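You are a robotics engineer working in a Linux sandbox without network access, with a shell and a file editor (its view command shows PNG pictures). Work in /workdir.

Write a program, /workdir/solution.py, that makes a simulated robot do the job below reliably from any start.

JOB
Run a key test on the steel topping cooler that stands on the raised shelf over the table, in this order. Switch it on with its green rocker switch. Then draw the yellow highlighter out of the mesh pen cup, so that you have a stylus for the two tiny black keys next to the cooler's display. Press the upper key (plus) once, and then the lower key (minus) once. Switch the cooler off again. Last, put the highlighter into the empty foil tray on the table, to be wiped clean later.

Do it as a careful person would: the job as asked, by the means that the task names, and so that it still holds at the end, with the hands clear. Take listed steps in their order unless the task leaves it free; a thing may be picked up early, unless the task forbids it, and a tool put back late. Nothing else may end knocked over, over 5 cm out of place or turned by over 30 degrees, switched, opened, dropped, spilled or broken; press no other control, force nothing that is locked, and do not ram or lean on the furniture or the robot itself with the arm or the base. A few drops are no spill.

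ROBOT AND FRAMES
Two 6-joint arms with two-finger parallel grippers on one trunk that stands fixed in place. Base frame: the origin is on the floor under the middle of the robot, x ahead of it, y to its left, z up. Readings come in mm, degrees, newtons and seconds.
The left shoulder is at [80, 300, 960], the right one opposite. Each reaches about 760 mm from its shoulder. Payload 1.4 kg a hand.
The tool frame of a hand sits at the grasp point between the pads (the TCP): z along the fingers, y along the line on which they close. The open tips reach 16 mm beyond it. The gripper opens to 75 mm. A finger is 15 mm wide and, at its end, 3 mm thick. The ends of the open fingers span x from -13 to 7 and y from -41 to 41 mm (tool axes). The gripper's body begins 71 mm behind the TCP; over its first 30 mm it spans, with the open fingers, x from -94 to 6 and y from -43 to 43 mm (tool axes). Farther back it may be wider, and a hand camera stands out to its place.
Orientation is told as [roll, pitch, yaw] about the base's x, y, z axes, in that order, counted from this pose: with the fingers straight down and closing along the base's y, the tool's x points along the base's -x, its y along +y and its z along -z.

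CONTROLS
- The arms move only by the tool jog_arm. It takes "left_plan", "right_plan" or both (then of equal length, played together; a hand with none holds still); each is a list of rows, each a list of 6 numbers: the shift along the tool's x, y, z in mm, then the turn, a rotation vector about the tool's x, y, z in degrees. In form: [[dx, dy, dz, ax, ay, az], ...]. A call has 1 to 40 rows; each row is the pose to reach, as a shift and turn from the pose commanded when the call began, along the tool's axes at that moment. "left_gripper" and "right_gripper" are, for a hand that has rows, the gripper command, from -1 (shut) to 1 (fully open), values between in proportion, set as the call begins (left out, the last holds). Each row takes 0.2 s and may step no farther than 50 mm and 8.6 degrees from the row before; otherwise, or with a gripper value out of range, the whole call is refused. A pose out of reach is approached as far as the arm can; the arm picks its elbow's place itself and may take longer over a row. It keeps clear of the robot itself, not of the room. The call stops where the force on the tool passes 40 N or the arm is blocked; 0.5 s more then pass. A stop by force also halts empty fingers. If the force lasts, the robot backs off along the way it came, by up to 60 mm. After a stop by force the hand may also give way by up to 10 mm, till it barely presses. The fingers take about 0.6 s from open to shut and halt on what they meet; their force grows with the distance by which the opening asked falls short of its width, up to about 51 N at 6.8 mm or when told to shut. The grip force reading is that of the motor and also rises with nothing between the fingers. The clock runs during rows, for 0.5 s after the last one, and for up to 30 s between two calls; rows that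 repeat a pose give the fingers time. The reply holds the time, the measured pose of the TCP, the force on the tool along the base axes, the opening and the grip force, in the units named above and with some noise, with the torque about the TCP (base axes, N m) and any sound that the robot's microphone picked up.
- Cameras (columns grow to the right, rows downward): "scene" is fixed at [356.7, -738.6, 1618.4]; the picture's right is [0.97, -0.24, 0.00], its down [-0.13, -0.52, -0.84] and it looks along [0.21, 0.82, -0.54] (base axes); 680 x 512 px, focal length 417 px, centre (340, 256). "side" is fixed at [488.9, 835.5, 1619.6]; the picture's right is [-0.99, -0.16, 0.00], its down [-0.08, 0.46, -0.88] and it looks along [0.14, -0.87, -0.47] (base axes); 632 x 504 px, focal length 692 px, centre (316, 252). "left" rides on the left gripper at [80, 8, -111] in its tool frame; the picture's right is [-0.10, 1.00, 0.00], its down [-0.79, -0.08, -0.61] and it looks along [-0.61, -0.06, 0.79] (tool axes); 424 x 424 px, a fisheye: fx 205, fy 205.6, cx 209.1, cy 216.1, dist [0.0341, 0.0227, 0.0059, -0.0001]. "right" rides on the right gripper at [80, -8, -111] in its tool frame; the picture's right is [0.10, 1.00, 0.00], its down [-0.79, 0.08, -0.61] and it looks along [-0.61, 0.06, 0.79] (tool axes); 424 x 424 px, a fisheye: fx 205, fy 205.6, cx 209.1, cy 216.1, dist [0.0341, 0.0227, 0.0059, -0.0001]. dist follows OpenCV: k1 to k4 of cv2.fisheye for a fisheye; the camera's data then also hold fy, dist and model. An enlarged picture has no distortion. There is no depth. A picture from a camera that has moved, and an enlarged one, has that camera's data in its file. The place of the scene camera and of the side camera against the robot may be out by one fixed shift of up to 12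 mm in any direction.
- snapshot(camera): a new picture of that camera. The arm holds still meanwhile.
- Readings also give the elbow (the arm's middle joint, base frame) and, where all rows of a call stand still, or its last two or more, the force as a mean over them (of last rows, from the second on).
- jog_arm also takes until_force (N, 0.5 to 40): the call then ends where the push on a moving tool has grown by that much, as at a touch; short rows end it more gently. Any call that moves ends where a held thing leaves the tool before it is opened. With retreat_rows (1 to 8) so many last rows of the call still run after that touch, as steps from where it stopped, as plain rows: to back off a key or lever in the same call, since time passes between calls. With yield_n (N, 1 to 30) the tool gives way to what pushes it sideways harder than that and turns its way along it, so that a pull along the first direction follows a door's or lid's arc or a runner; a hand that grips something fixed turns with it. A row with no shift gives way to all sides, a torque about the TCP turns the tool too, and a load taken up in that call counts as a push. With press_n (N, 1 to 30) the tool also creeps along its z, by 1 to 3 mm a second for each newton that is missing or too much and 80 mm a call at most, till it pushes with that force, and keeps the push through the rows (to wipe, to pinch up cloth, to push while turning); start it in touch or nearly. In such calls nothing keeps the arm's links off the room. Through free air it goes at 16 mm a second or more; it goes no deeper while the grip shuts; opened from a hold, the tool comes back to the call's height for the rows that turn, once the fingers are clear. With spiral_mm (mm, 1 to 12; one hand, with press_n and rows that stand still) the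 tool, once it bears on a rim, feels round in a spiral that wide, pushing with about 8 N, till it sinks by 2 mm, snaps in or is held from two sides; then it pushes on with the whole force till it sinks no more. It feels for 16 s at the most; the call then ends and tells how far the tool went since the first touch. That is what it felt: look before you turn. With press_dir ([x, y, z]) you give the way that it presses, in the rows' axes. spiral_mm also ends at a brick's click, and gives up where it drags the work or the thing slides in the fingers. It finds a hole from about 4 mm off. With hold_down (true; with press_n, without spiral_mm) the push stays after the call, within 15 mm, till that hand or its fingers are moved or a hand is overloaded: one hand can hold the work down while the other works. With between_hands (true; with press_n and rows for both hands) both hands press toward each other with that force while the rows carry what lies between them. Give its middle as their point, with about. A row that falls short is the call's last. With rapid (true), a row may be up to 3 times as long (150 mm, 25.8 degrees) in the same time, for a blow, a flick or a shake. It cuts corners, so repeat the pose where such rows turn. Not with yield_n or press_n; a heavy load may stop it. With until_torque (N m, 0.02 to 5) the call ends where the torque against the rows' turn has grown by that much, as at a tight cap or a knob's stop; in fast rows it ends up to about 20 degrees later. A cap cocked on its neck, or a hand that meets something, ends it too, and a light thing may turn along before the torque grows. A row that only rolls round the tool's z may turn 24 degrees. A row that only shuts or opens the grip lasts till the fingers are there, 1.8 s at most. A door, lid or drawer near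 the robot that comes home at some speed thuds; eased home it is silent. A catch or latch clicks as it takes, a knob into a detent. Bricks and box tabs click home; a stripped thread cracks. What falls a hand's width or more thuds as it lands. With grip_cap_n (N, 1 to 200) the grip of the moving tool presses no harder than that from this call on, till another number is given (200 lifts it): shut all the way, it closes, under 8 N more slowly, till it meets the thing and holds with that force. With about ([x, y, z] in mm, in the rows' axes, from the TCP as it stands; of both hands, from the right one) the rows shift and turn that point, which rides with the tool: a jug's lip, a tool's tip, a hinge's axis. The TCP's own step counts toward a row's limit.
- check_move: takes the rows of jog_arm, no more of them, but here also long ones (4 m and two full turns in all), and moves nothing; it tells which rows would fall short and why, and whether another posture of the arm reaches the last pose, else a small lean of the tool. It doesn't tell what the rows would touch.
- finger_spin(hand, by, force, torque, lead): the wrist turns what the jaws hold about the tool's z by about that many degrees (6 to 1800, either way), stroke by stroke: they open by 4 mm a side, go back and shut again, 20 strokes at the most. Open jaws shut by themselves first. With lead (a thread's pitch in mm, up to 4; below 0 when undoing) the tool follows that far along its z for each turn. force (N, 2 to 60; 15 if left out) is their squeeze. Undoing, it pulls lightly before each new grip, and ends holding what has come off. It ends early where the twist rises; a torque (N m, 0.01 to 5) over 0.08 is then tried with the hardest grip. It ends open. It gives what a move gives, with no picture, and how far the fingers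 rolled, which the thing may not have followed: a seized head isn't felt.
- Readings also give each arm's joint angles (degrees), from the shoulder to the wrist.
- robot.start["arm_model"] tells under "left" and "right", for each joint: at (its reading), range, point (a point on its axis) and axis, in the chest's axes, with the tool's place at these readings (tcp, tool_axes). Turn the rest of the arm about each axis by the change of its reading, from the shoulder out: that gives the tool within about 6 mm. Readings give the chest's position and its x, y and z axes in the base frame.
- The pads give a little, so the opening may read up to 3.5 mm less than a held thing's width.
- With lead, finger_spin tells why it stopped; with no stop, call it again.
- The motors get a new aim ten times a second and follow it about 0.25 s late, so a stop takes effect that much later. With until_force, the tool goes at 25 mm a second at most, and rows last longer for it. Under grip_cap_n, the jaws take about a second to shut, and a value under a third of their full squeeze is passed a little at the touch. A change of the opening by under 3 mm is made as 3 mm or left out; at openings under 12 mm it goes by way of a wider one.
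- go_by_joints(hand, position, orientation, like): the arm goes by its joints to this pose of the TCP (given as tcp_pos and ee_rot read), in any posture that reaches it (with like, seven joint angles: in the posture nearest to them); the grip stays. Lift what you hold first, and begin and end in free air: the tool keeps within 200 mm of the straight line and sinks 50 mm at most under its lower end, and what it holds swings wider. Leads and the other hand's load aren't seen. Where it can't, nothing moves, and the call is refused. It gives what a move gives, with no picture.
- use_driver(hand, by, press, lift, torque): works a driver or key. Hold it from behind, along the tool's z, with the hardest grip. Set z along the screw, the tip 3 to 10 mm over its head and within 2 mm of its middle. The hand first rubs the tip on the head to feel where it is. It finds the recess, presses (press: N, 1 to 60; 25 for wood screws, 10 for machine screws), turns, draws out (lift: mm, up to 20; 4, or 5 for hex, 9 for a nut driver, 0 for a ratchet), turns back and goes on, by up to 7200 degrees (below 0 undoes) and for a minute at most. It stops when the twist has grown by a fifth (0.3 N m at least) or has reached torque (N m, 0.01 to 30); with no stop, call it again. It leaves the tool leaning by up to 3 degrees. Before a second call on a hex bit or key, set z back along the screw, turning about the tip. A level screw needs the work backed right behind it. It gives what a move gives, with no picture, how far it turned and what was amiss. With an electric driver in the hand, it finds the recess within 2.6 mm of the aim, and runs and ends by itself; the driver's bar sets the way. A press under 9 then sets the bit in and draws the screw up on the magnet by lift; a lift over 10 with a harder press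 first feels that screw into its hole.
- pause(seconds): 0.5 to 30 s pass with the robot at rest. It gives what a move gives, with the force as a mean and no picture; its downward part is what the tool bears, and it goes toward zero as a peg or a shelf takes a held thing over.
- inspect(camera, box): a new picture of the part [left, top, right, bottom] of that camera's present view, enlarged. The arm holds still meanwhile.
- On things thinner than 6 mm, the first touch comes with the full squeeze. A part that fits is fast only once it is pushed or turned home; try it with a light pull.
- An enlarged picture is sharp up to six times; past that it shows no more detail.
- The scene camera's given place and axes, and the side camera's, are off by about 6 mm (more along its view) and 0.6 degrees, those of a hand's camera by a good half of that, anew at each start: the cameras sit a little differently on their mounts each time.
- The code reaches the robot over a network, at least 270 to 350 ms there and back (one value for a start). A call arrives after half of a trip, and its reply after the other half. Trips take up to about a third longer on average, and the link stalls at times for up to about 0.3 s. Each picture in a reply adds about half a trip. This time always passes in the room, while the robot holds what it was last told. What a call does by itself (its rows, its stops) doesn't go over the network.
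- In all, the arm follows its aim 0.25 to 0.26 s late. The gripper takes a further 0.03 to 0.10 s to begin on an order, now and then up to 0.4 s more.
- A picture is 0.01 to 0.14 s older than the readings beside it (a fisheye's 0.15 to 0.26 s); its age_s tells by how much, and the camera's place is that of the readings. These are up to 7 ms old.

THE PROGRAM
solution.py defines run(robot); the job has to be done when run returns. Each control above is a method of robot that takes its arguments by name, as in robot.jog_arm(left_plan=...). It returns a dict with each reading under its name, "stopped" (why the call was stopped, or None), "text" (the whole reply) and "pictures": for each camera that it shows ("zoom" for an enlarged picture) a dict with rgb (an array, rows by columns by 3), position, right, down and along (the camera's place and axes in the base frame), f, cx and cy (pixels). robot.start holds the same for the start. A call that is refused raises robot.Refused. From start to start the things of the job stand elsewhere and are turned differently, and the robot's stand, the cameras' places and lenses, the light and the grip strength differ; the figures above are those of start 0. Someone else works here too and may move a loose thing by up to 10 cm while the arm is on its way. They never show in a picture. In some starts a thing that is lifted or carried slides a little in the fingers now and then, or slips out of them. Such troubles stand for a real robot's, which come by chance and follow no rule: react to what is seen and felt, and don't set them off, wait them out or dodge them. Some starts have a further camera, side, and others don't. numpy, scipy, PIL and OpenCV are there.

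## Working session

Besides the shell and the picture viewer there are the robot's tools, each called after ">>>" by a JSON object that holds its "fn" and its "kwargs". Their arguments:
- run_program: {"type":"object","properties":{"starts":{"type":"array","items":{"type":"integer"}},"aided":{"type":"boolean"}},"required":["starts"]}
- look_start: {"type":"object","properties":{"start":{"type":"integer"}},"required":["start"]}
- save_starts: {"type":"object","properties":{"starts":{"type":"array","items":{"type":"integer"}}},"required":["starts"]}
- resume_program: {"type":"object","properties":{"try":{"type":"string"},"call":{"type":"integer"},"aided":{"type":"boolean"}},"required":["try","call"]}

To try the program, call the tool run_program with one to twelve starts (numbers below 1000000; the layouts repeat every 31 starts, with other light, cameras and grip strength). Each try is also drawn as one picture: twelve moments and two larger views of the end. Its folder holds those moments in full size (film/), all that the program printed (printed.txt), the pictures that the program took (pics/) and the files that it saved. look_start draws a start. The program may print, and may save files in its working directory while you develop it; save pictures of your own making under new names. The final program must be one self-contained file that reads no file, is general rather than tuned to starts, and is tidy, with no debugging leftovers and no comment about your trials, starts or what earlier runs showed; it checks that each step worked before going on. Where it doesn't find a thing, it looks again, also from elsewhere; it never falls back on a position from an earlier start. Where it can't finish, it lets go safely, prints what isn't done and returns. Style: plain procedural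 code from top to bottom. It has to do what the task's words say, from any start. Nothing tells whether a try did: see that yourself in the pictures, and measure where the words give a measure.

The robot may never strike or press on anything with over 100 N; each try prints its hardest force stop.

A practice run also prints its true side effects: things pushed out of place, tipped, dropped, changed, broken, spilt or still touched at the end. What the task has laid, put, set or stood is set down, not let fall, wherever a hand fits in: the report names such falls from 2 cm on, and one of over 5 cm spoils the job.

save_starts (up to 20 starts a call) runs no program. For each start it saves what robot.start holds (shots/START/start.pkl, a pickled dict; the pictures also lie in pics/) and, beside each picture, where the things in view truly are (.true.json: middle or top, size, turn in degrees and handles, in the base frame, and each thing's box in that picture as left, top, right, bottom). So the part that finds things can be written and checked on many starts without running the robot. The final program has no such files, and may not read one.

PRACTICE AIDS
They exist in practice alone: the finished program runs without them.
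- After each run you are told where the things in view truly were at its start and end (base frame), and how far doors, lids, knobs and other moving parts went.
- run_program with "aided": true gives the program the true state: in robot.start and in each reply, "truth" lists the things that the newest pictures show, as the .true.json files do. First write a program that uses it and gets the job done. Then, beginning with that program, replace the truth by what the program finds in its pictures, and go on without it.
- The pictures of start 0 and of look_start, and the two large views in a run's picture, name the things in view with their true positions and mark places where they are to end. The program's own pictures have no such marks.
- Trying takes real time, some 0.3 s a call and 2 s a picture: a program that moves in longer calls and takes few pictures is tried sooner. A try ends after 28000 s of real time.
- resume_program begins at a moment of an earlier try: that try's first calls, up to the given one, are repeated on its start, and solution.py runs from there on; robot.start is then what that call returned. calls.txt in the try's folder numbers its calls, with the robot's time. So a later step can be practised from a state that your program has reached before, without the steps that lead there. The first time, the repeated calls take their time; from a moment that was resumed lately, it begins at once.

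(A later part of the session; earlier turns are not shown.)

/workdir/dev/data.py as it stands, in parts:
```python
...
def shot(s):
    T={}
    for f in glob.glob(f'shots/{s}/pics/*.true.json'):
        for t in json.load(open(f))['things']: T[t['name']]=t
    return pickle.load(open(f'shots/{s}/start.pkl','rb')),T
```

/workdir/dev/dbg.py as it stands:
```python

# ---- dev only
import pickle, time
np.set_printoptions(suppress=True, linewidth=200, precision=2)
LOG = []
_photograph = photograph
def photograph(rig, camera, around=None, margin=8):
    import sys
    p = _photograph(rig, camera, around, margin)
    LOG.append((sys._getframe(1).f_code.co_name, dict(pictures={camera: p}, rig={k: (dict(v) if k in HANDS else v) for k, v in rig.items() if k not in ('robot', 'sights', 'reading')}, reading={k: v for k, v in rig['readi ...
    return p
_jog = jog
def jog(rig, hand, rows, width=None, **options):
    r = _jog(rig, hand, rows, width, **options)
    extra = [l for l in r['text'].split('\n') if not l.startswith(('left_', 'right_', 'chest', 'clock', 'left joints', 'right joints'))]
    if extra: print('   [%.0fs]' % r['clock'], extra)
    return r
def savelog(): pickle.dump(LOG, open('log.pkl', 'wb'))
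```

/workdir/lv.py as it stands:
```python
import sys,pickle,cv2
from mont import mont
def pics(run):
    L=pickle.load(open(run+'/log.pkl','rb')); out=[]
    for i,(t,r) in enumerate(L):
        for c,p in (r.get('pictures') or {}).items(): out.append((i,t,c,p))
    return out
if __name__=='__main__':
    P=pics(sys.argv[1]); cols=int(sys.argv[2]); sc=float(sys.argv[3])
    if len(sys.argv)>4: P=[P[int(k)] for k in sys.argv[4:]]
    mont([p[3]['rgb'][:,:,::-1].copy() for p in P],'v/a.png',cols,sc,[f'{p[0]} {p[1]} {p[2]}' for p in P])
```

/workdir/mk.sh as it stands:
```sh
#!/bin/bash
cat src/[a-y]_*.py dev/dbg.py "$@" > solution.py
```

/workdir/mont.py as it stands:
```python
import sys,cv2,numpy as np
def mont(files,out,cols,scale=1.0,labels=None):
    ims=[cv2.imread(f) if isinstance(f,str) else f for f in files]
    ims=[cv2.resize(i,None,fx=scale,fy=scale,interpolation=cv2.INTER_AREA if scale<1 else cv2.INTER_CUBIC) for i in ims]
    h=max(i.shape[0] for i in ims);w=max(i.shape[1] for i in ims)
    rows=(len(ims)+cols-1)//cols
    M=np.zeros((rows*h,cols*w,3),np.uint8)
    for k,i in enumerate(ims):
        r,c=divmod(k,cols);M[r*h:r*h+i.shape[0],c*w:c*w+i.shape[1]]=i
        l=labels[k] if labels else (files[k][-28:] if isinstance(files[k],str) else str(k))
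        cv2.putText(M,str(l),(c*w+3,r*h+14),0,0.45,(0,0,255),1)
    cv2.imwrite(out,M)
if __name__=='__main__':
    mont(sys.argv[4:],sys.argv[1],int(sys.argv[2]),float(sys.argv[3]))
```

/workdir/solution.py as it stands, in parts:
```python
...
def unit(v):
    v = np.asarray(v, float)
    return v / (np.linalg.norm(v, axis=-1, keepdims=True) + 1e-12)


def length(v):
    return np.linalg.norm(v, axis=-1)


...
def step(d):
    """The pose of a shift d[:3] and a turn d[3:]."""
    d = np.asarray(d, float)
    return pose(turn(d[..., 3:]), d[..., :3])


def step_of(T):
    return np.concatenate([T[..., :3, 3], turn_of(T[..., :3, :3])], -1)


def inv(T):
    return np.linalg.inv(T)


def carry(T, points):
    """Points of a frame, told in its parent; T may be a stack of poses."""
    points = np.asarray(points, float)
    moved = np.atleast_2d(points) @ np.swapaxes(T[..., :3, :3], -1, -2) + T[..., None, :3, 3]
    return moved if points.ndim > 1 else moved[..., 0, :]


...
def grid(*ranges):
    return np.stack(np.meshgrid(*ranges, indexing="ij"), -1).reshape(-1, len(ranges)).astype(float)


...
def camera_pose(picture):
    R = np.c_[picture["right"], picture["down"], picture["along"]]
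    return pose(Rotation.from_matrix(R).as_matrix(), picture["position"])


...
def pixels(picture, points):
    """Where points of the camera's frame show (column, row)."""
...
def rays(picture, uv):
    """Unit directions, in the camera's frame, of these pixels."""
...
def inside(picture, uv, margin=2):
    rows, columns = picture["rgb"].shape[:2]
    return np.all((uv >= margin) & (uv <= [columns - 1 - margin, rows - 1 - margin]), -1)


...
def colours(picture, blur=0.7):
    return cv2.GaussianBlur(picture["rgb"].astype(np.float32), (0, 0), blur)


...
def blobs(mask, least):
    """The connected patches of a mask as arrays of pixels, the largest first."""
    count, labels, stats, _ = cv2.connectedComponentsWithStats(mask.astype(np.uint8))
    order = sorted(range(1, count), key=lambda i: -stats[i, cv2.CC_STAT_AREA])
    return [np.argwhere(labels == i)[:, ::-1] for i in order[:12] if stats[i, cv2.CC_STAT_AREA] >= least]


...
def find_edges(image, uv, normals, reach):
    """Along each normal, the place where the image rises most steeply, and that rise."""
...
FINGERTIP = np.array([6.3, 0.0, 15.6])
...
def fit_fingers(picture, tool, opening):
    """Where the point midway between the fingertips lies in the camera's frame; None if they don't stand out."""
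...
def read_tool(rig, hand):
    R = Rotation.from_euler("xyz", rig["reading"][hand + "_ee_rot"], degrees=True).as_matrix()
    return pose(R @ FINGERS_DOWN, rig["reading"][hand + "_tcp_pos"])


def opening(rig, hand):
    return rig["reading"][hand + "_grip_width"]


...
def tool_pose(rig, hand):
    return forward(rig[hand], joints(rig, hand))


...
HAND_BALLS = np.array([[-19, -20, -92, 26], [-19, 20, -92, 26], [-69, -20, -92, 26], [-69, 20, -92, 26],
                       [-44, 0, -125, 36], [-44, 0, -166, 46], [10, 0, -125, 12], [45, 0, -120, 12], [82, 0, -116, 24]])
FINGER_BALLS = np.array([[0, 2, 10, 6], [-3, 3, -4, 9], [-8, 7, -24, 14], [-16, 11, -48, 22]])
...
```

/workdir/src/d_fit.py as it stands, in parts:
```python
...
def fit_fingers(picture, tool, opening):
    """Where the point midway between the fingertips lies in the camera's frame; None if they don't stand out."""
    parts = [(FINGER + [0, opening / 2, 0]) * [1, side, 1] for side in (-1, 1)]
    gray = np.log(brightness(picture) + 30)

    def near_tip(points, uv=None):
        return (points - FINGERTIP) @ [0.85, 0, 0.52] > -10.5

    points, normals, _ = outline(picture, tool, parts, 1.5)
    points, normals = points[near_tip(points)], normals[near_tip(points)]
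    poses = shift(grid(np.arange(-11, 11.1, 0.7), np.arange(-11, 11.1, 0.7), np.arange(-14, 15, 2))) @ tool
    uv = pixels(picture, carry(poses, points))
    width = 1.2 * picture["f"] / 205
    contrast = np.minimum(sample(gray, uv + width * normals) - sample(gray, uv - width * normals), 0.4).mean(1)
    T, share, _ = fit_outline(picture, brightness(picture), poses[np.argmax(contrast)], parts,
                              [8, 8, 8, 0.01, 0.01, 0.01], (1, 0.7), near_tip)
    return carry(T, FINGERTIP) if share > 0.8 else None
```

View /workdir/v/a.png

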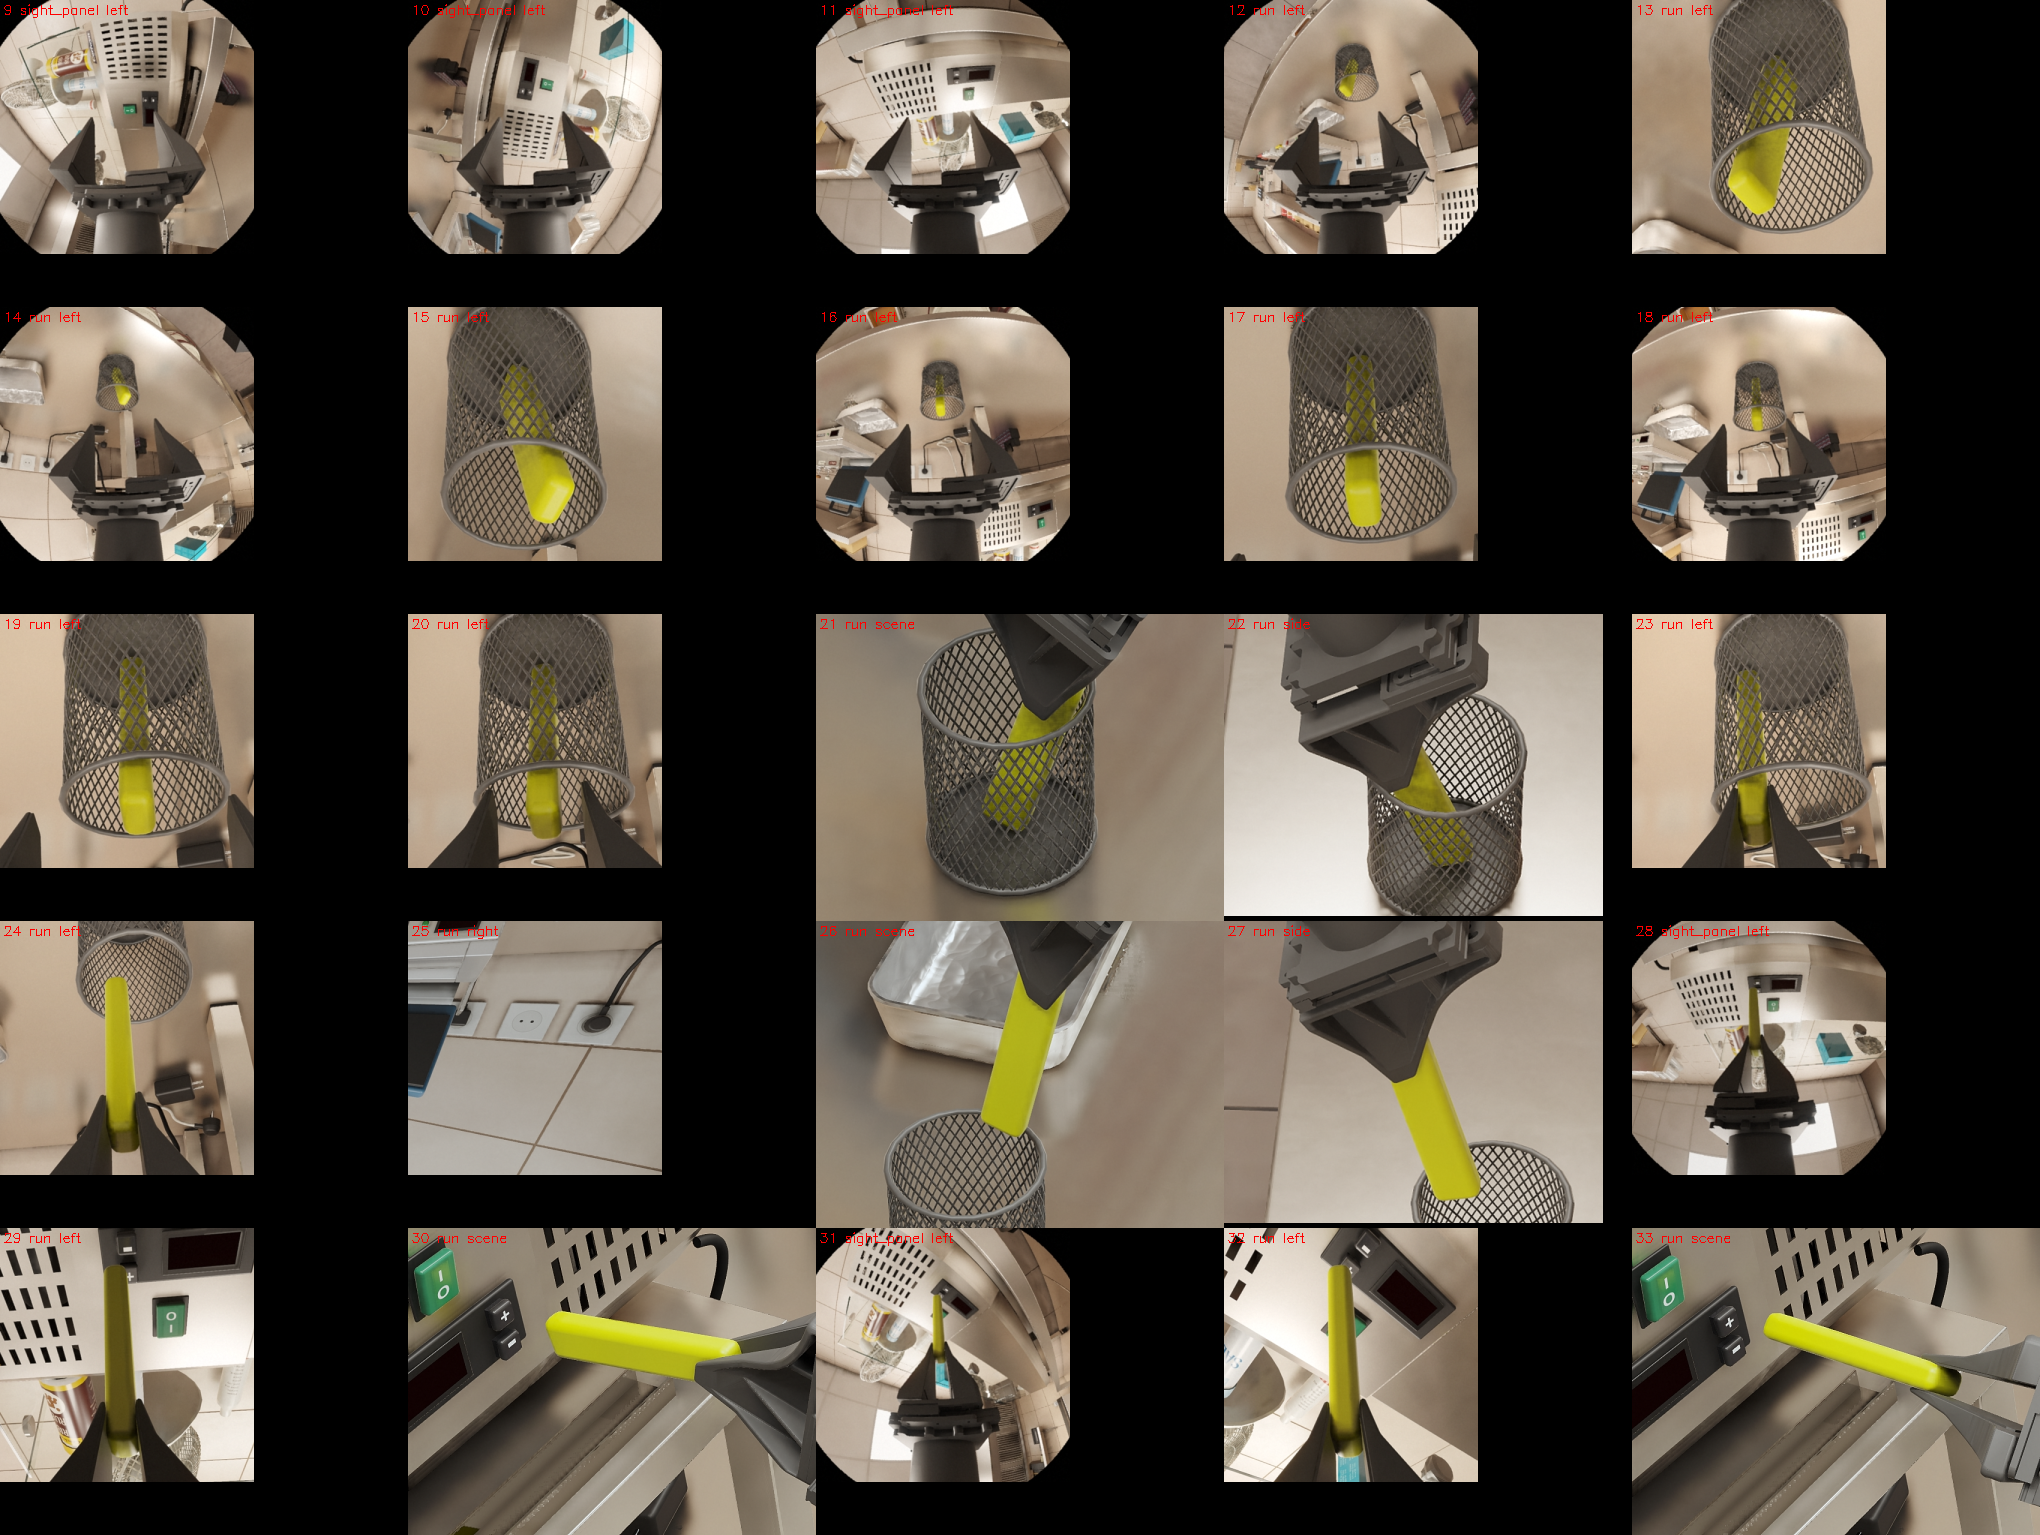

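```bash
cd /workdir
cat > src/d_pen.py <<'E'

# ---------------------------------------------------------------- the highlighter in pictures
# Its frame lies in its middle: x across its width, y across its thickness, z along it.

PEN_HALF = np.array([12.0, 7.0, 59.0])
PEN_ROUNDING = 4.0
PEN_CORNERS = grid([-1, 1], [-1, 1], [-1, 1]) * PEN_HALF


def box_distance(points, half):
    beyond = np.abs(points) - half
    return length(np.maximum(beyond, 0)) + np.minimum(beyond.max(-1), 0)


def yellow_outlines(picture):
    """For each yellow patch, the rays (in the room's axes) that graze it."""
    red, green, blue = np.moveaxis(colours(picture), 2, 0)
    yellow = np.minimum(red, green) - blue
    mask = (yellow > 0.36 * (yellow + 2 * blue + 20)) & (np.abs(red - green) < 0.17 * (red + green))
    bridge = np.ones((2 * int(min(picture["f"] / 200, 5)) + 1,) * 2, np.uint8)
    outlines = []
    for blob in blobs(cv2.dilate(mask.astype(np.uint8), bridge), 2 * bridge.size + 10):
        blob = blob[mask[blob[:, 1], blob[:, 0]]]
        hull = cv2.convexHull((blob[:, None] + grid([-0.5, 0.5], [-0.5, 0.5])).reshape(-1, 2).astype(np.float32))[:, 0]
        ring = np.r_[hull, hull[:1]] @ [1, 1j]
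        along = np.r_[0, np.cumsum(np.abs(np.diff(ring)))]
        ring = np.interp(np.linspace(0, along[-1], 90, endpoint=False), along, ring)
        tangent = np.roll(ring, -1) - np.roll(ring, 1)
        uv, rise = find_edges(-yellow, np.c_[ring.real, ring.imag], unit(np.c_[tangent.imag, -tangent.real]), 4)
        clear = inside(picture, uv) & (rise > 0.15 * np.percentile(rise, 80))
        if clear.sum() > 30:
            outlines.append(rays(picture, uv[clear]) @ picture["pose"][:3, :3].T)
    return outlines


def grazes(pen, eye, ways):
    """By how many mm each ray from the eye passes the highlighter (below 0: cuts it)."""
    eye, ways = carry(inv(pen), eye), ways @ pen[:3, :3]
    depth = np.full(len(ways), length(eye))
    for span in (60, 8):
        depths = depth[:, None] + np.linspace(-span, span, 17)
        gap = box_distance(eye + depths[..., None] * ways[:, None], PEN_HALF - PEN_ROUNDING)
        depth = depths[np.arange(len(ways)), gap.argmin(1)]
    return gap.min(1) - PEN_ROUNDING


def fit_pen(views, guess, sigma):
    """The pose that fits the views (eye, rays), the last one best; the cost; and the worst view's share that fits."""
    def gaps(x):
        slips = np.r_[x[6:], 0, 0, 0].reshape(-1, 3)
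        return [grazes(guess @ step(x[:6]), eye + slip, ways) / (0.2 + length(eye - guess[:3, 3]) / 1000)
                for (eye, ways), slip in zip(views, slips)]

    def misses(x):
        gap = np.concatenate(gaps(x))
        return np.r_[0.5 * np.sign(gap) * np.sqrt(np.log1p(np.square(gap / soft))) * soft, x / doubt]

    doubt = np.r_[sigma, np.full(3 * len(views) - 3, 2.0)]
    x = np.zeros(len(doubt))
    for soft in (10, 1.5):
        result = least_squares(misses, x, method="lm", x_scale=np.minimum(doubt, 3), ftol=1e-3, max_nfev=25 * len(x))
        x = result.x
    return guess @ step(x[:6]), result.cost, min(np.mean(np.abs(gap) < 2) for gap in gaps(x))

E
./mk.sh && cat > t6.py <<'E'
from solution import *
import lv,sys
from mont import mont
def draw(p,pen,ways):
    im=p['rgb'][:,:,::-1].copy()
    for uv in pixels(p,ways@p['pose'][:3,:3]): cv2.circle(im,tuple(np.round(uv*8).astype(int)),8,(0,0,255),-1,cv2.LINE_AA,3)
    if pen is not None:
        s=unit(np.random.default_rng(0).normal(size=(300,3)))*PEN_ROUNDING
        pts=(grid([-1,1],[-1,1],[-1,1])*(PEN_HALF-PEN_ROUNDING))[:,None]+s
        uv=pixels(p,carry(inv(p['pose'])@pen,pts.reshape(-1,3)))
        cv2.polylines(im,[np.round(cv2.convexHull(uv.astype(np.float32))*8).astype(np.int32)],True,(255,0,0),1,cv2.LINE_AA,3)
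    return im
if __name__=='__main__':
  ims=[]
  for run,groups in (('runs/007_start5',[[11,13],[11,13,15],[15],[20],[25],[28],[31],[22],[26],[32]]),('runs/007_start4',[[13,15,17],[13,15,17,19],[24],[29],[32],[35],[26],[27],[30]])):
    L=pickle.load(open(run+'/log.pkl','rb'))
    for g in groups:
        ps=[list(L[i][1]['pictures'].values())[0] for i in g]; rig=dict(L[g[-1]][1]['rig'],reading=L[g[-1]][1]['reading'])
        views=[(p['pose'][:3,3],yellow_outlines(p)[0]) for p in ps]
        held=rig['holder']; guess=tool_pose(rig,'left')@rig['grasp'] if held else rig['pen']
        t=time.time(); T,c,s=fit_pen(views,guess,[10,10,10,10,10,10])
        print(g,step_of(inv(guess)@T),step_of(inv(tool_pose(rig,'left'))@T) if held else '','%.1f %.2f %.2fs'%(c,s,time.time()-t))
        ims.append(draw(ps[-1],T,views[-1][1]))
  mont([i[:,-424:] if i.shape[1]==424 else i[44:468,100:524] for i in ims[1:8]+ims[11:16]],'v/a.png',4,1.1)
E
python3 t6.py
```

```text
[11, 13] [-1.79 -2.38  0.82  0.37  0.81  4.6 ]  59.5 0.56 0.09s
[11, 13, 15] [-3.19 -0.28  2.74  1.1   0.46  1.32]  80.2 0.55 0.16s
[15] [-5.53  0.31  3.3   0.52 -1.49  0.03]  14.7 0.86 0.03s
[20] [-3.76 -2.17  1.95 -0.21  0.35  2.41] [19.72  0.04 45.6  -0.15 24.86  2.74] 3.0 0.97 0.02s
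[25] [-2.75 -2.07  2.21  0.08 -0.71  0.49] [20.74  0.14 45.43 -0.28 23.79  0.79] 3.3 0.97 0.02s
[28] [-4.27 -2.27  2.05  0.11  1.15  0.79] [19.3  -0.06 45.91 -0.19 25.65  1.07] 3.8 0.96 0.03s
[31] [-7.02 -3.23  8.73  0.15 -0.09  5.44] [19.57 -0.97 53.14  0.85 24.42  5.64] 3.2 0.99 0.02s
[22] [-3.09 10.99 14.81 -8.04 -0.04  1.71] [25.57 13.31 56.94 -8.02 24.41  3.73] 3.0 0.99 0.03s
[26] [ 10.48   6.32   3.36   0.21  -0.28 -12.04] [ 33.2    8.59  40.93  -2.84  24.08 -11.58] 2.2 1.00 0.02s
[32] [-7.61  9.37  4.09  1.29 -1.1   9.62] [17.02 11.58 49.08  2.86 23.39  9.52] 1.6 1.00 0.02s
[13, 15, 17] [-2.22  2.19  5.24 -0.02  0.52  0.14]  64.5 0.78 0.17s
[13, 15, 17, 19] [-2.28  2.05  4.84  0.01  0.55  0.35]  79.1 0.78 0.26s
[24] [-14.74  -6.75   8.21   2.24   2.63   0.95] [ 6.77 -0.79 58.29  1.09 18.19  0.96] 8.3 0.92 0.05s
[29] [-5.62 -6.    6.86  1.73  6.09  0.29] [15.2  -0.04 54.53  0.48 21.64  0.34] 5.1 0.93 0.02s
[32] [-6.88 -6.23  6.35  1.74  7.69  1.48] [13.84 -0.3  54.38  0.64 23.25  1.51] 3.7 0.97 0.03s
[35] [-11.52  -7.21  10.78   1.31  11.04   2.63] [10.56 -1.18 59.91  0.37 26.61  2.68] 7.8 0.93 0.04s
[26] [ -4.01  -5.18   3.83  -0.7    2.53 -14.04] [ 15.92   0.7   51.16  -3.87  17.84 -13.55] 8.5 0.89 0.03s
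[27] [-0.99 -7.3   9.05 10.13 -1.2   0.56] [20.25 -1.28 55.43  8.87 14.34 -0.46] 2.6 0.97 0.03s
[30] [-11.68 -14.5    0.85  -7.42  -0.87 -14.46] [  7.82  -8.7   50.55 -10.58  14.39 -13.  ] 9.9 0.89 0.05s
```

View /workdir/v/a.png

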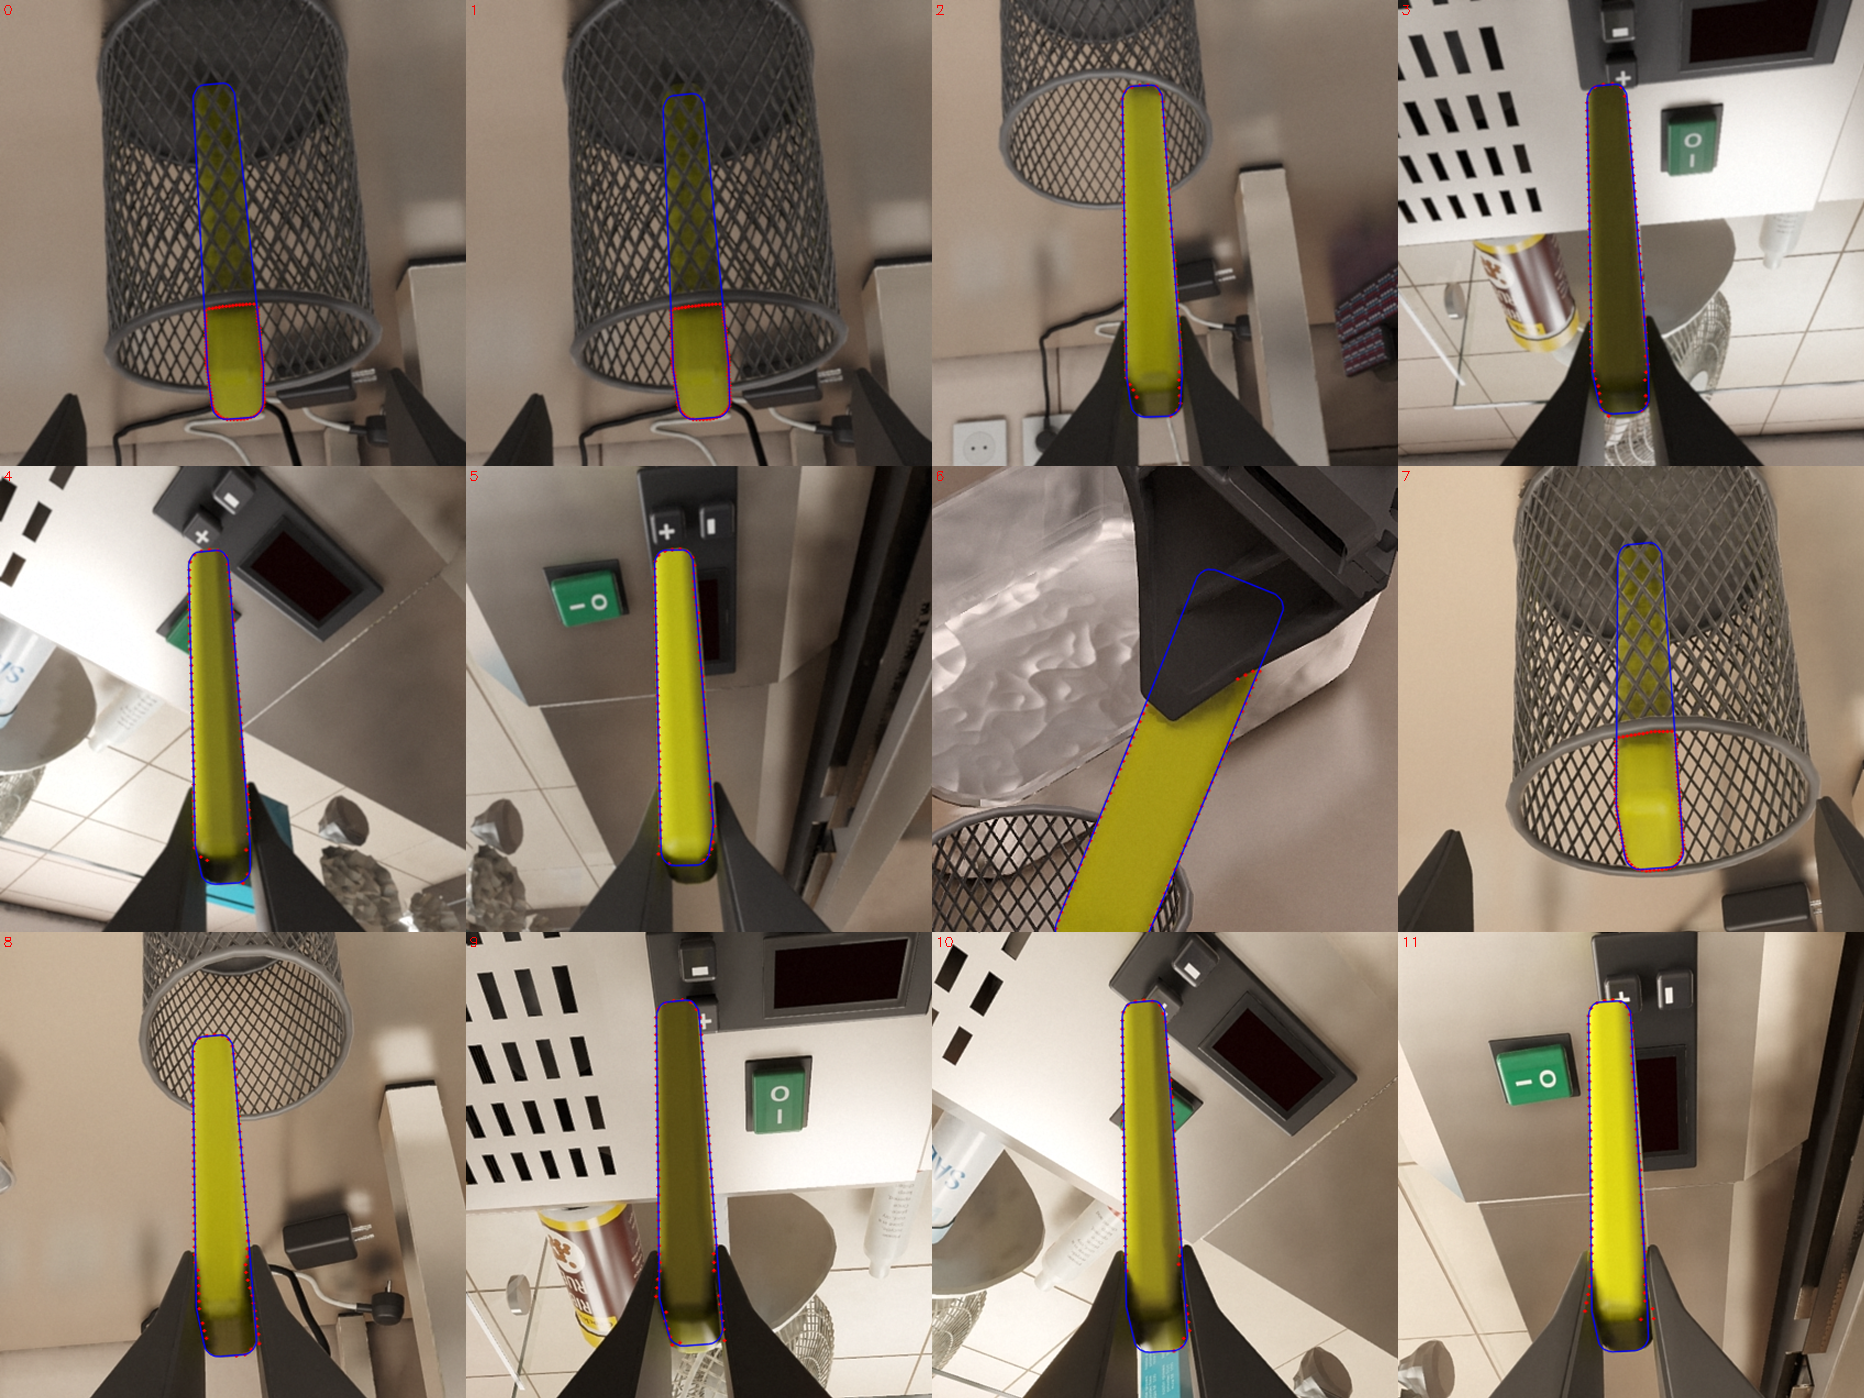

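```bash
cd /workdir && cat > t7.py <<'E'
from solution import *
from mont import mont
ims=[]
for run,idx,G in (('runs/007_start5',[22,26,29,32],[19.7,0,45.6,0,24.7,0]),('runs/007_start4',[27,33],None)):
    L=pickle.load(open(run+'/log.pkl','rb'))
    for i in idx:
        p=list(L[i][1]['pictures'].values())[0]; rig=dict(L[i][1]['rig'],reading=L[i][1]['reading'])
        g=G or ([7.5,0,56,0,17,0] if i<28 else [14,0,54.4,0,23,0])
        T=tool_pose(rig,'left'); guess=T@step(g)
        P,c,s=fit_pen([(p['pose'][:3,3],yellow_outlines(p)[0])],guess,[10,10,10,.5,.5,.5]); print(c,s)
        T=P@inv(step(g)); im=np.clip(p['rgb'][:,:,::-1]*1.6,0,255).astype(np.uint8).copy(); C=inv(p['pose'])@T
        own=np.concatenate([HAND_BALLS] + [(FINGER_BALLS + [0, 6.5, 0, 0]) * [1, side, 1, 1] for side in (-1, 1)])
        for b in own:
            c=carry(C,b[:3]); cv2.circle(im,tuple(pixels(p,c).astype(int)),int(b[3]*p['f']/c[2]),(0,255,0),1,cv2.LINE_AA)
        sd=np.sign(inv(C)[1,3]); print(unit(inv(C)[:3,3]))
        for x in range(-80,21,10):
            for z in range(-80,21,10):
                cv2.circle(im,tuple(pixels(p,carry(C,[x,sd*7,z])).astype(int)),3 if x==0 or z==0 else 2,(0,0,255) if x==0 or z==0 else (255,255,0),-1)
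        ims.append(im)
mont(ims,'v/a.png',3,0.95)
import dev.data as D
st,tr=D.shot(0); print(tr['highlighter']); print([k for k in tr]); print(tr[[k for k in tr if 'tray' in k][0]])
E
python3 t7.py
```

```text
3.6402240388879807 0.9875
[-0.28  0.8  -0.53]
5.27837742020126 1.0
[-0.64  0.77 -0.02]
16.235204778730285 0.8977272727272727
[-0.98  0.14  0.14]
5.496898542457046 1.0
[-0.82 -0.57  0.07]
2.6011306414476874 0.975
[-0.44 -0.66 -0.6 ]
6.318313339334926 0.9318181818181818
[-0.96 -0.01 -0.27]
{'name': 'highlighter', 'centre': [595.0, 58.0, 914.0], 'size': [24.0, 14.0, 118.0], 'yaw': 7.0, 'tilt': 17, 'foot_top_z': [854.0, 974.0], 'box': [42, 295, 104, 367]}
['topping cooler power switch', 'highlighter', 'topping cooler warmer key', 'topping cooler colder key', 'foil tray', 'mesh pen cup', 'pan divider bar']
{'name': 'foil tray', 'centre': [678.0, -114.0, 871.0], 'size': [200.0, 130.0, 42.0], 'yaw': 22.0, 'tilt': 0, 'foot_top_z': [850.0, 892.0], 'box': [0, 278, 94, 339]}
```

View /workdir/v/a.png

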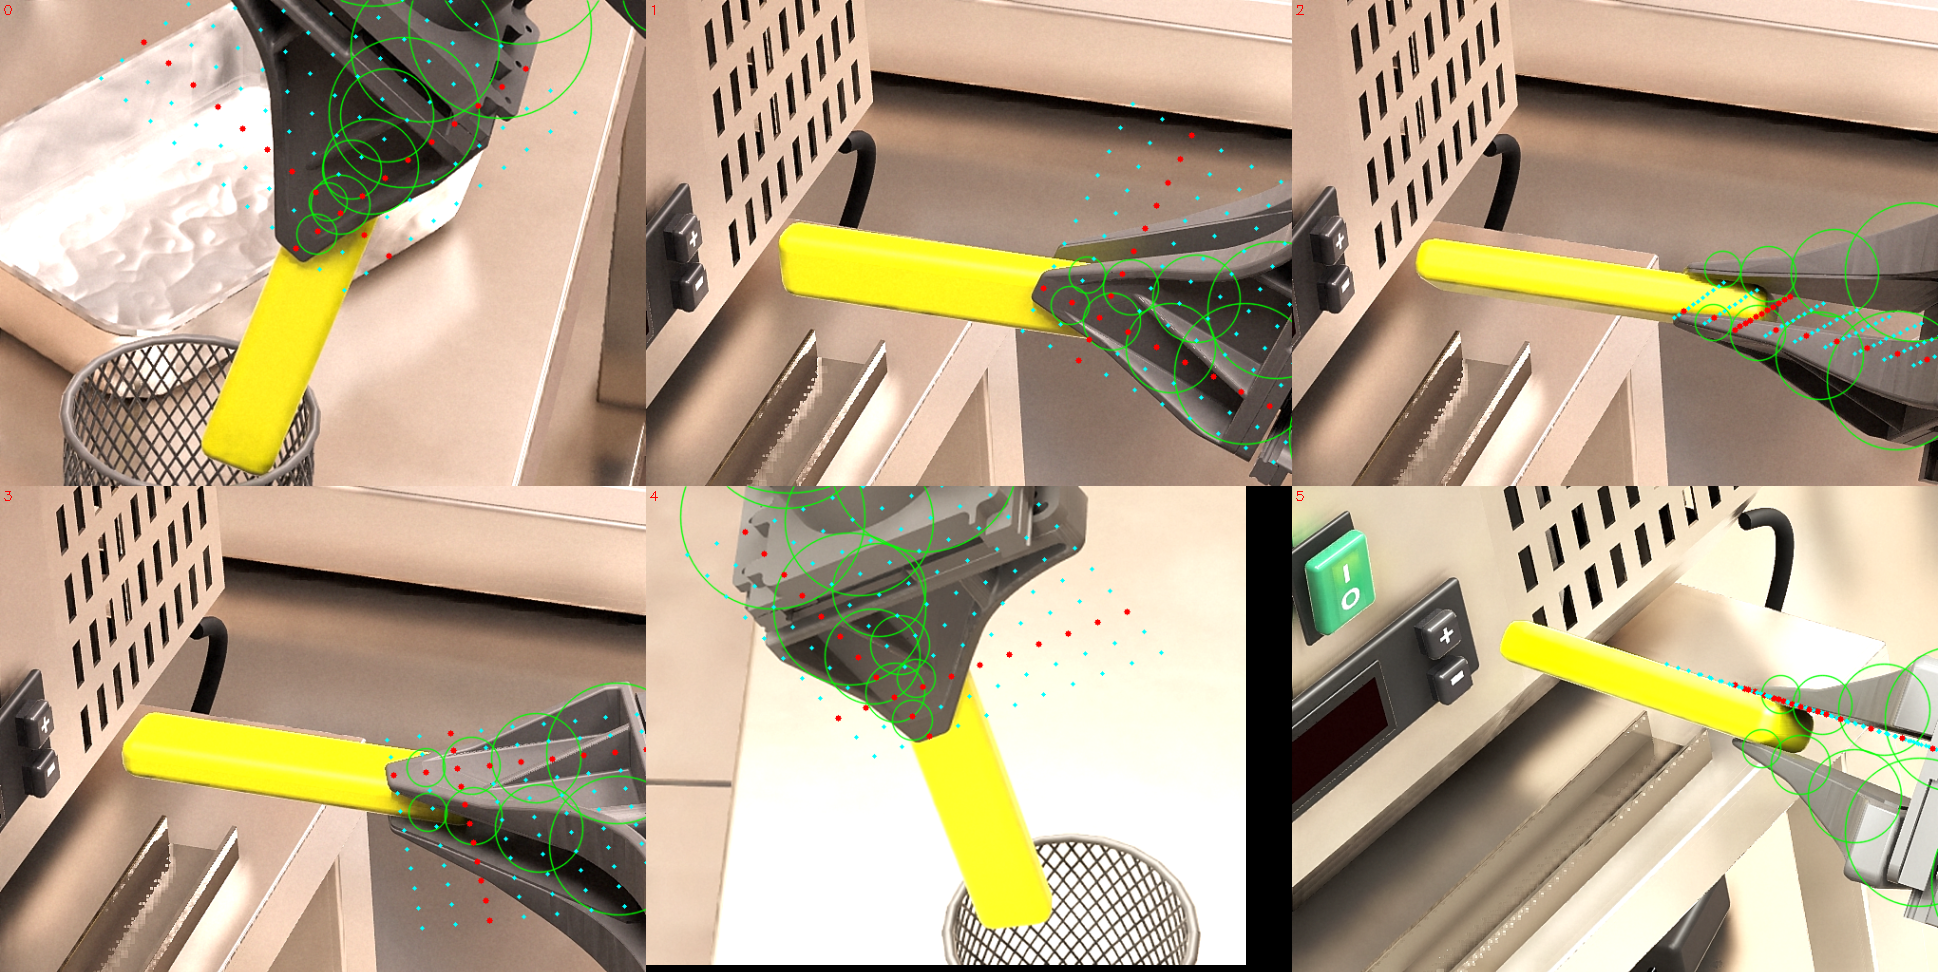

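```bash
cd /workdir && cat > t8.py <<'E'
from solution import *
for run in ('runs/007_start5','runs/006_start9'):
    L=pickle.load(open(run+'/log.pkl','rb'))
    for i,(t,r) in enumerate(L):
        if 'left' in r['pictures']:
            p=r['pictures']['left']; rig=dict(r['rig'],reading=r['reading'])
            print(i,t,round(p['f']),step_of(inv(read_tool(rig,'left'))@camera_pose(p)@inv(rig['left']['mount'])),p.get('age_s'))
print([k for k in p],[k for k in r['reading']])
E
python3 t8.py | awk 'NR%3==0 || NR>58'; cat runs/006_start9/printed.txt | cut -c1-170
```

```text
2 sight_panel 666 [ 0.05 -0.55  0.16  0.07 -0.06  0.07] 0.213
5 sight_panel 205 [ 0.08 -0.14  0.09  0.02 -0.05  0.08] 0.212
8 sight_panel 205 [-0.1  -0.16  0.16  0.01 -0.06  0.05] 0.232
11 run 626 [ 0.22  0.19  0.34 -0.05 -0.05  0.03] 0.244
14 run 205 [ 0.22 -0.1   0.09  0.05 -0.03  0.1 ] 0.237
19 run 467 [ 0.08  0.14  0.13 -0.   -0.05  0.02] 0.215
25 run 467 [ 0.22 -0.04  0.02  0.02 -0.    0.05] 0.229
30 sight_panel 205 [-0.13 -0.14  0.24  0.03 -0.02  0.11] 0.224
1 sight_panel 205 [ 0.05  0.63  0.23 -0.11  0.03 -0.13] 0.176
4 sight_panel 492 [-0.    0.69  0.13 -0.14 -0.05 -0.13] 0.173
7 sight_panel 205 [-0.09  0.4   0.31 -0.1   0.02 -0.15] 0.155
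10 sight_panel 205 [ 0.12  0.96  0.09 -0.17  0.02 -0.13] 0.164
13 sight_panel 205 [-0.01  0.26  0.06 -0.14 -0.01 -0.2 ] 0.168
16 sight_panel 205 [ 0.08  0.41 -0.13 -0.2  -0.   -0.14] 0.165
19 sight_panel 205 [ 0.05  0.68 -0.01 -0.11  0.01 -0.2 ] 0.159
22 run 564 [ 0.33  0.73 -0.07 -0.14 -0.02 -0.19] 0.168
25 sight_panel 205 [ 0.08  0.4  -0.1  -0.16  0.02 -0.21] 0.179
28 sight_panel 205 [ 0.39  0.57 -0.08 -0.12  0.02 -0.12] 0.176
31 run 630 [ 0.41  0.75 -0.31 -0.14  0.07 -0.2 ] 0.173
panel [ 799.74  247.52 1250.22    0.      0.     -5.57]
panel [ 800.28  276.93 1250.45    0.      0.     -2.8 ] 6 [ 0.    0.21 -0.39  1.3   3.34 -1.72] [ 0.41  1.27 -7.03 -0.5   0.22  0.11] 4
[  16.  -22. -100.] (array([  1.8 ,  67.86,  13.75, -14.32, 103.89,  94.27]), np.float64(-0.7332786832074873))
35 seen [-34.72  -4.02   0.21] kin [-35.99  -0.86   0.68] F [-7.74 -1.38 -1.7 ] q3 56.1 
glide seen [-10.86   0.84   2.16] kin [-12.47   3.74   2.79] F [-10.43  -1.61  -3.8 ] q3 38.9 
10 seen [-9.65  1.31 -0.61] kin [-11.34   3.45   0.78] F [ 0.74 -0.86  0.3 ] q3 38.7 
glide seen [-5.81  1.41  4.42] kin [-6.99  0.99  4.64] F [-15.76   0.93  -4.5 ] q3 32.2 
4 seen [-2.71  1.6  -3.9 ] kin [-4.1   2.35 -3.19] F [-8.29 -0.4  -1.  ] q3 32.7 
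0 seen [-1.98  1.78  4.5 ] kin [-2.97  0.79  5.96] F [4.99 0.24 2.1 ] q3 24.9 
F0 seen [-1.33  1.76  3.78] kin [-0.43  0.65  5.25] F [-3.95  1.01 -0.6 ] q3 18.2 [-6.5]
F3 seen [-1.21  1.74  3.34] kin [-0.23  0.71  4.33] F [0.96 0.75 1.9 ] q3 18.9 [-6.1]
F6 seen [-1.03  1.73  1.94] kin [ 3.05  0.6  -2.09] F [-3.62  0.42  2.5 ] q3 15.0 [-5.9]
F9 seen [-0.9   1.74  1.79] kin [ 1.14 -0.78  1.68] F [-4.91  0.16  2.4 ] q3 17.5 [-5.7]
   [74s] ['heard: click']
F12 seen [ 0.82  1.68 -1.87] kin [ 2.73  0.3  -3.44] F [-0.76  1.16  3.1 ] q3 20.1 [7.0]
back seen [-31.42  -0.32  -5.98] kin [-33.24  -0.24  -4.58] F [7.7  0.18 1.9 ] q3 55.9 
[ 12. -18. -90.] (array([  0.65,  59.37,  28.76, -16.39,  99.37,  86.93]), np.float64(15.010008823092853))
35 seen [-24.08  -3.32  -0.19] kin [-25.42  -0.9    0.22] F [-7.65 -1.17 -3.1 ] q3 53.2 
glide seen [-11.5   -1.65   3.25] kin [-13.06   1.     3.67] F [-9.86 -0.98 -2.2 ] q3 43.9 
10 seen [-9.26  0.39 -1.45] kin [-11.     2.82  -0.6 ] F [-5.59 -0.37 -1.3 ] q3 43.5 
glide seen [-5.93  0.48  6.87] kin [-7.43  1.15  7.05] F [-14.83   0.18  -4.5 ] q3 37.8 
4 seen [-4.05  1.01 -0.37] kin [-5.8   3.43  0.77] F [ 2.31 -0.09  1.8 ] q3 38.7 
0 seen [-2.53 -0.29  3.9 ] kin [-4.1   0.67  4.55] F [-9.8  -0.28 -2.7 ] q3 35.5 
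   [97s] ['heard: click']
F0 seen [1.56 0.44 0.3 ] kin [ 0.19 -0.21  0.88] F [-11.71  -0.17  -1.8 ] q3 32.0 [-7.0]
back seen [-33.14  -0.63  -4.73] kin [-34.78   1.66  -3.11] F [ 7.12 -0.15  0.9 ] q3 59.1 
```

```bash
cd /workdir && cat > t9.py <<'E'
import solution as S
from solution import *
_fo=S.fit_outline
def fo(*a,**k):
    r=_fo(*a,**k); global sh; sh=r[1]; return r[0],1,r[2]
S.fit_outline=fo
for run in ('runs/007_start4','runs/007_start5','runs/006_start9'):
    L=pickle.load(open(run+'/log.pkl','rb'))
    for i,(t,r) in enumerate(L):
        if 'left' in r['pictures']:
            p=r['pictures']['left']; rig=dict(r['rig'],reading=r['reading'])
            if p['f']<230 and opening(rig,'left')>60:
                x=fit_fingers(p,inv(rig['left']['mount']),opening(rig,'left')); print(i,t,carry(rig['left']['mount'],x)-FINGERTIP,'%.2f'%sh)
E
python3 t9.py
```

```text
0 find_panel [ 1.1  -2.99  0.23] 0.87
2 find_panel [ 0.99 -3.1   0.3 ] 0.80
3 sight_panel [ 0.99 -3.1   0.27] 0.80
5 sight_panel [ 1.19 -3.09  0.31] 0.87
7 sight_panel [ 5.75  0.12 -8.31] 0.36
9 sight_panel [ 3.04 -1.46 -4.15] 0.50
10 sight_panel [ 0.9  -3.09  0.82] 0.70
11 sight_panel [ 1.07 -2.95 -0.26] 0.77
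12 run [ 1.13 -3.03  0.16] 0.90
14 run [ 0.85 -2.95  1.34] 0.77
16 run [ 1.19 -2.98  0.16] 0.87
18 run [ 1.19 -2.93 -0.02] 0.80
0 find_panel [-3.39  3.7  -0.9 ] 0.90
1 sight_panel [-3.39  3.71 -0.86] 0.90
3 sight_panel [-3.13  3.64 -0.98] 0.83
5 sight_panel [ 0.29  5.84 -6.64] 0.41
7 sight_panel [-3.04  3.98 -0.9 ] 0.66
8 sight_panel [-3.06  3.68 -1.19] 0.80
9 sight_panel [-3.41  3.79 -0.5 ] 0.87
10 run [-3.2   3.83 -0.28] 0.90
12 run [-3.25  3.83 -0.44] 0.73
14 run [-2.69  4.1  -1.14] 0.70
0 find_panel [-1.93 -1.29  6.81] 0.93
1 sight_panel [-1.95 -1.29  6.81] 0.93
3 sight_panel [-2.21 -1.13  8.19] 0.93
5 sight_panel [ 2.52  1.31 -0.63] 0.35
7 sight_panel [-1.46 -0.74  5.18] 0.73
8 sight_panel [-2.16 -1.44  7.15] 0.86
9 sight_panel [-1.68 -1.12  6.4 ] 0.83
```

```bash
cd /workdir && sed -i 's/if share > 0.8 else None/if share > 0.68 else None/' src/d_fit.py && cat > t10.py <<'E'
import lv,cv2
from mont import mont
ims=[];lab=[]
for s in (1,2,3,4,5,30):
    P=lv.pics(f'runs/004_start{s}')
    if s==1: print([(i,t,c) for i,t,c,p in P])
    for i,t,c,p in P:
        if 'tray' in str(t): ims.append(p['rgb'][:,:,::-1].copy()); lab.append(f'{s} {t}')
mont(ims,'v/a.png',4,0.7,lab)
E
python3 t10.py
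```

```text
[(0, 'start', 'scene'), (0, 'start', 'right'), (0, 'start', 'left'), (0, 'start', 'side'), (3, 'look', 'left'), (6, 'look', 'right'), (7, 'fixed', 'scene'), (8, 'panel', 'zoom'), (9, 'pen', 'zoom'), (10, 'tray', 'zoom'), (11, 'fixed', 'side'), (12, 'panel', 'zoom'), (13, 'pen', 'zoom'), (14, 'tray', 'zoom'), (16, 'hand', 'right'), (18, 'hand', 'right'), (19, 'handzoom', 'zoom'), (21, 'hand', 'right'), (22, 'handzoom', 'zoom'), (24, 'hand', 'right'), (25, 'handzoom', 'zoom'), (27, 'hand', 'right'), (28, 'handzoom', 'zoom'), (30, 'hand', 'right'), (31, 'handzoom', 'zoom'), (33, 'hand', 'right'), (35, 'hand', 'right')]
```

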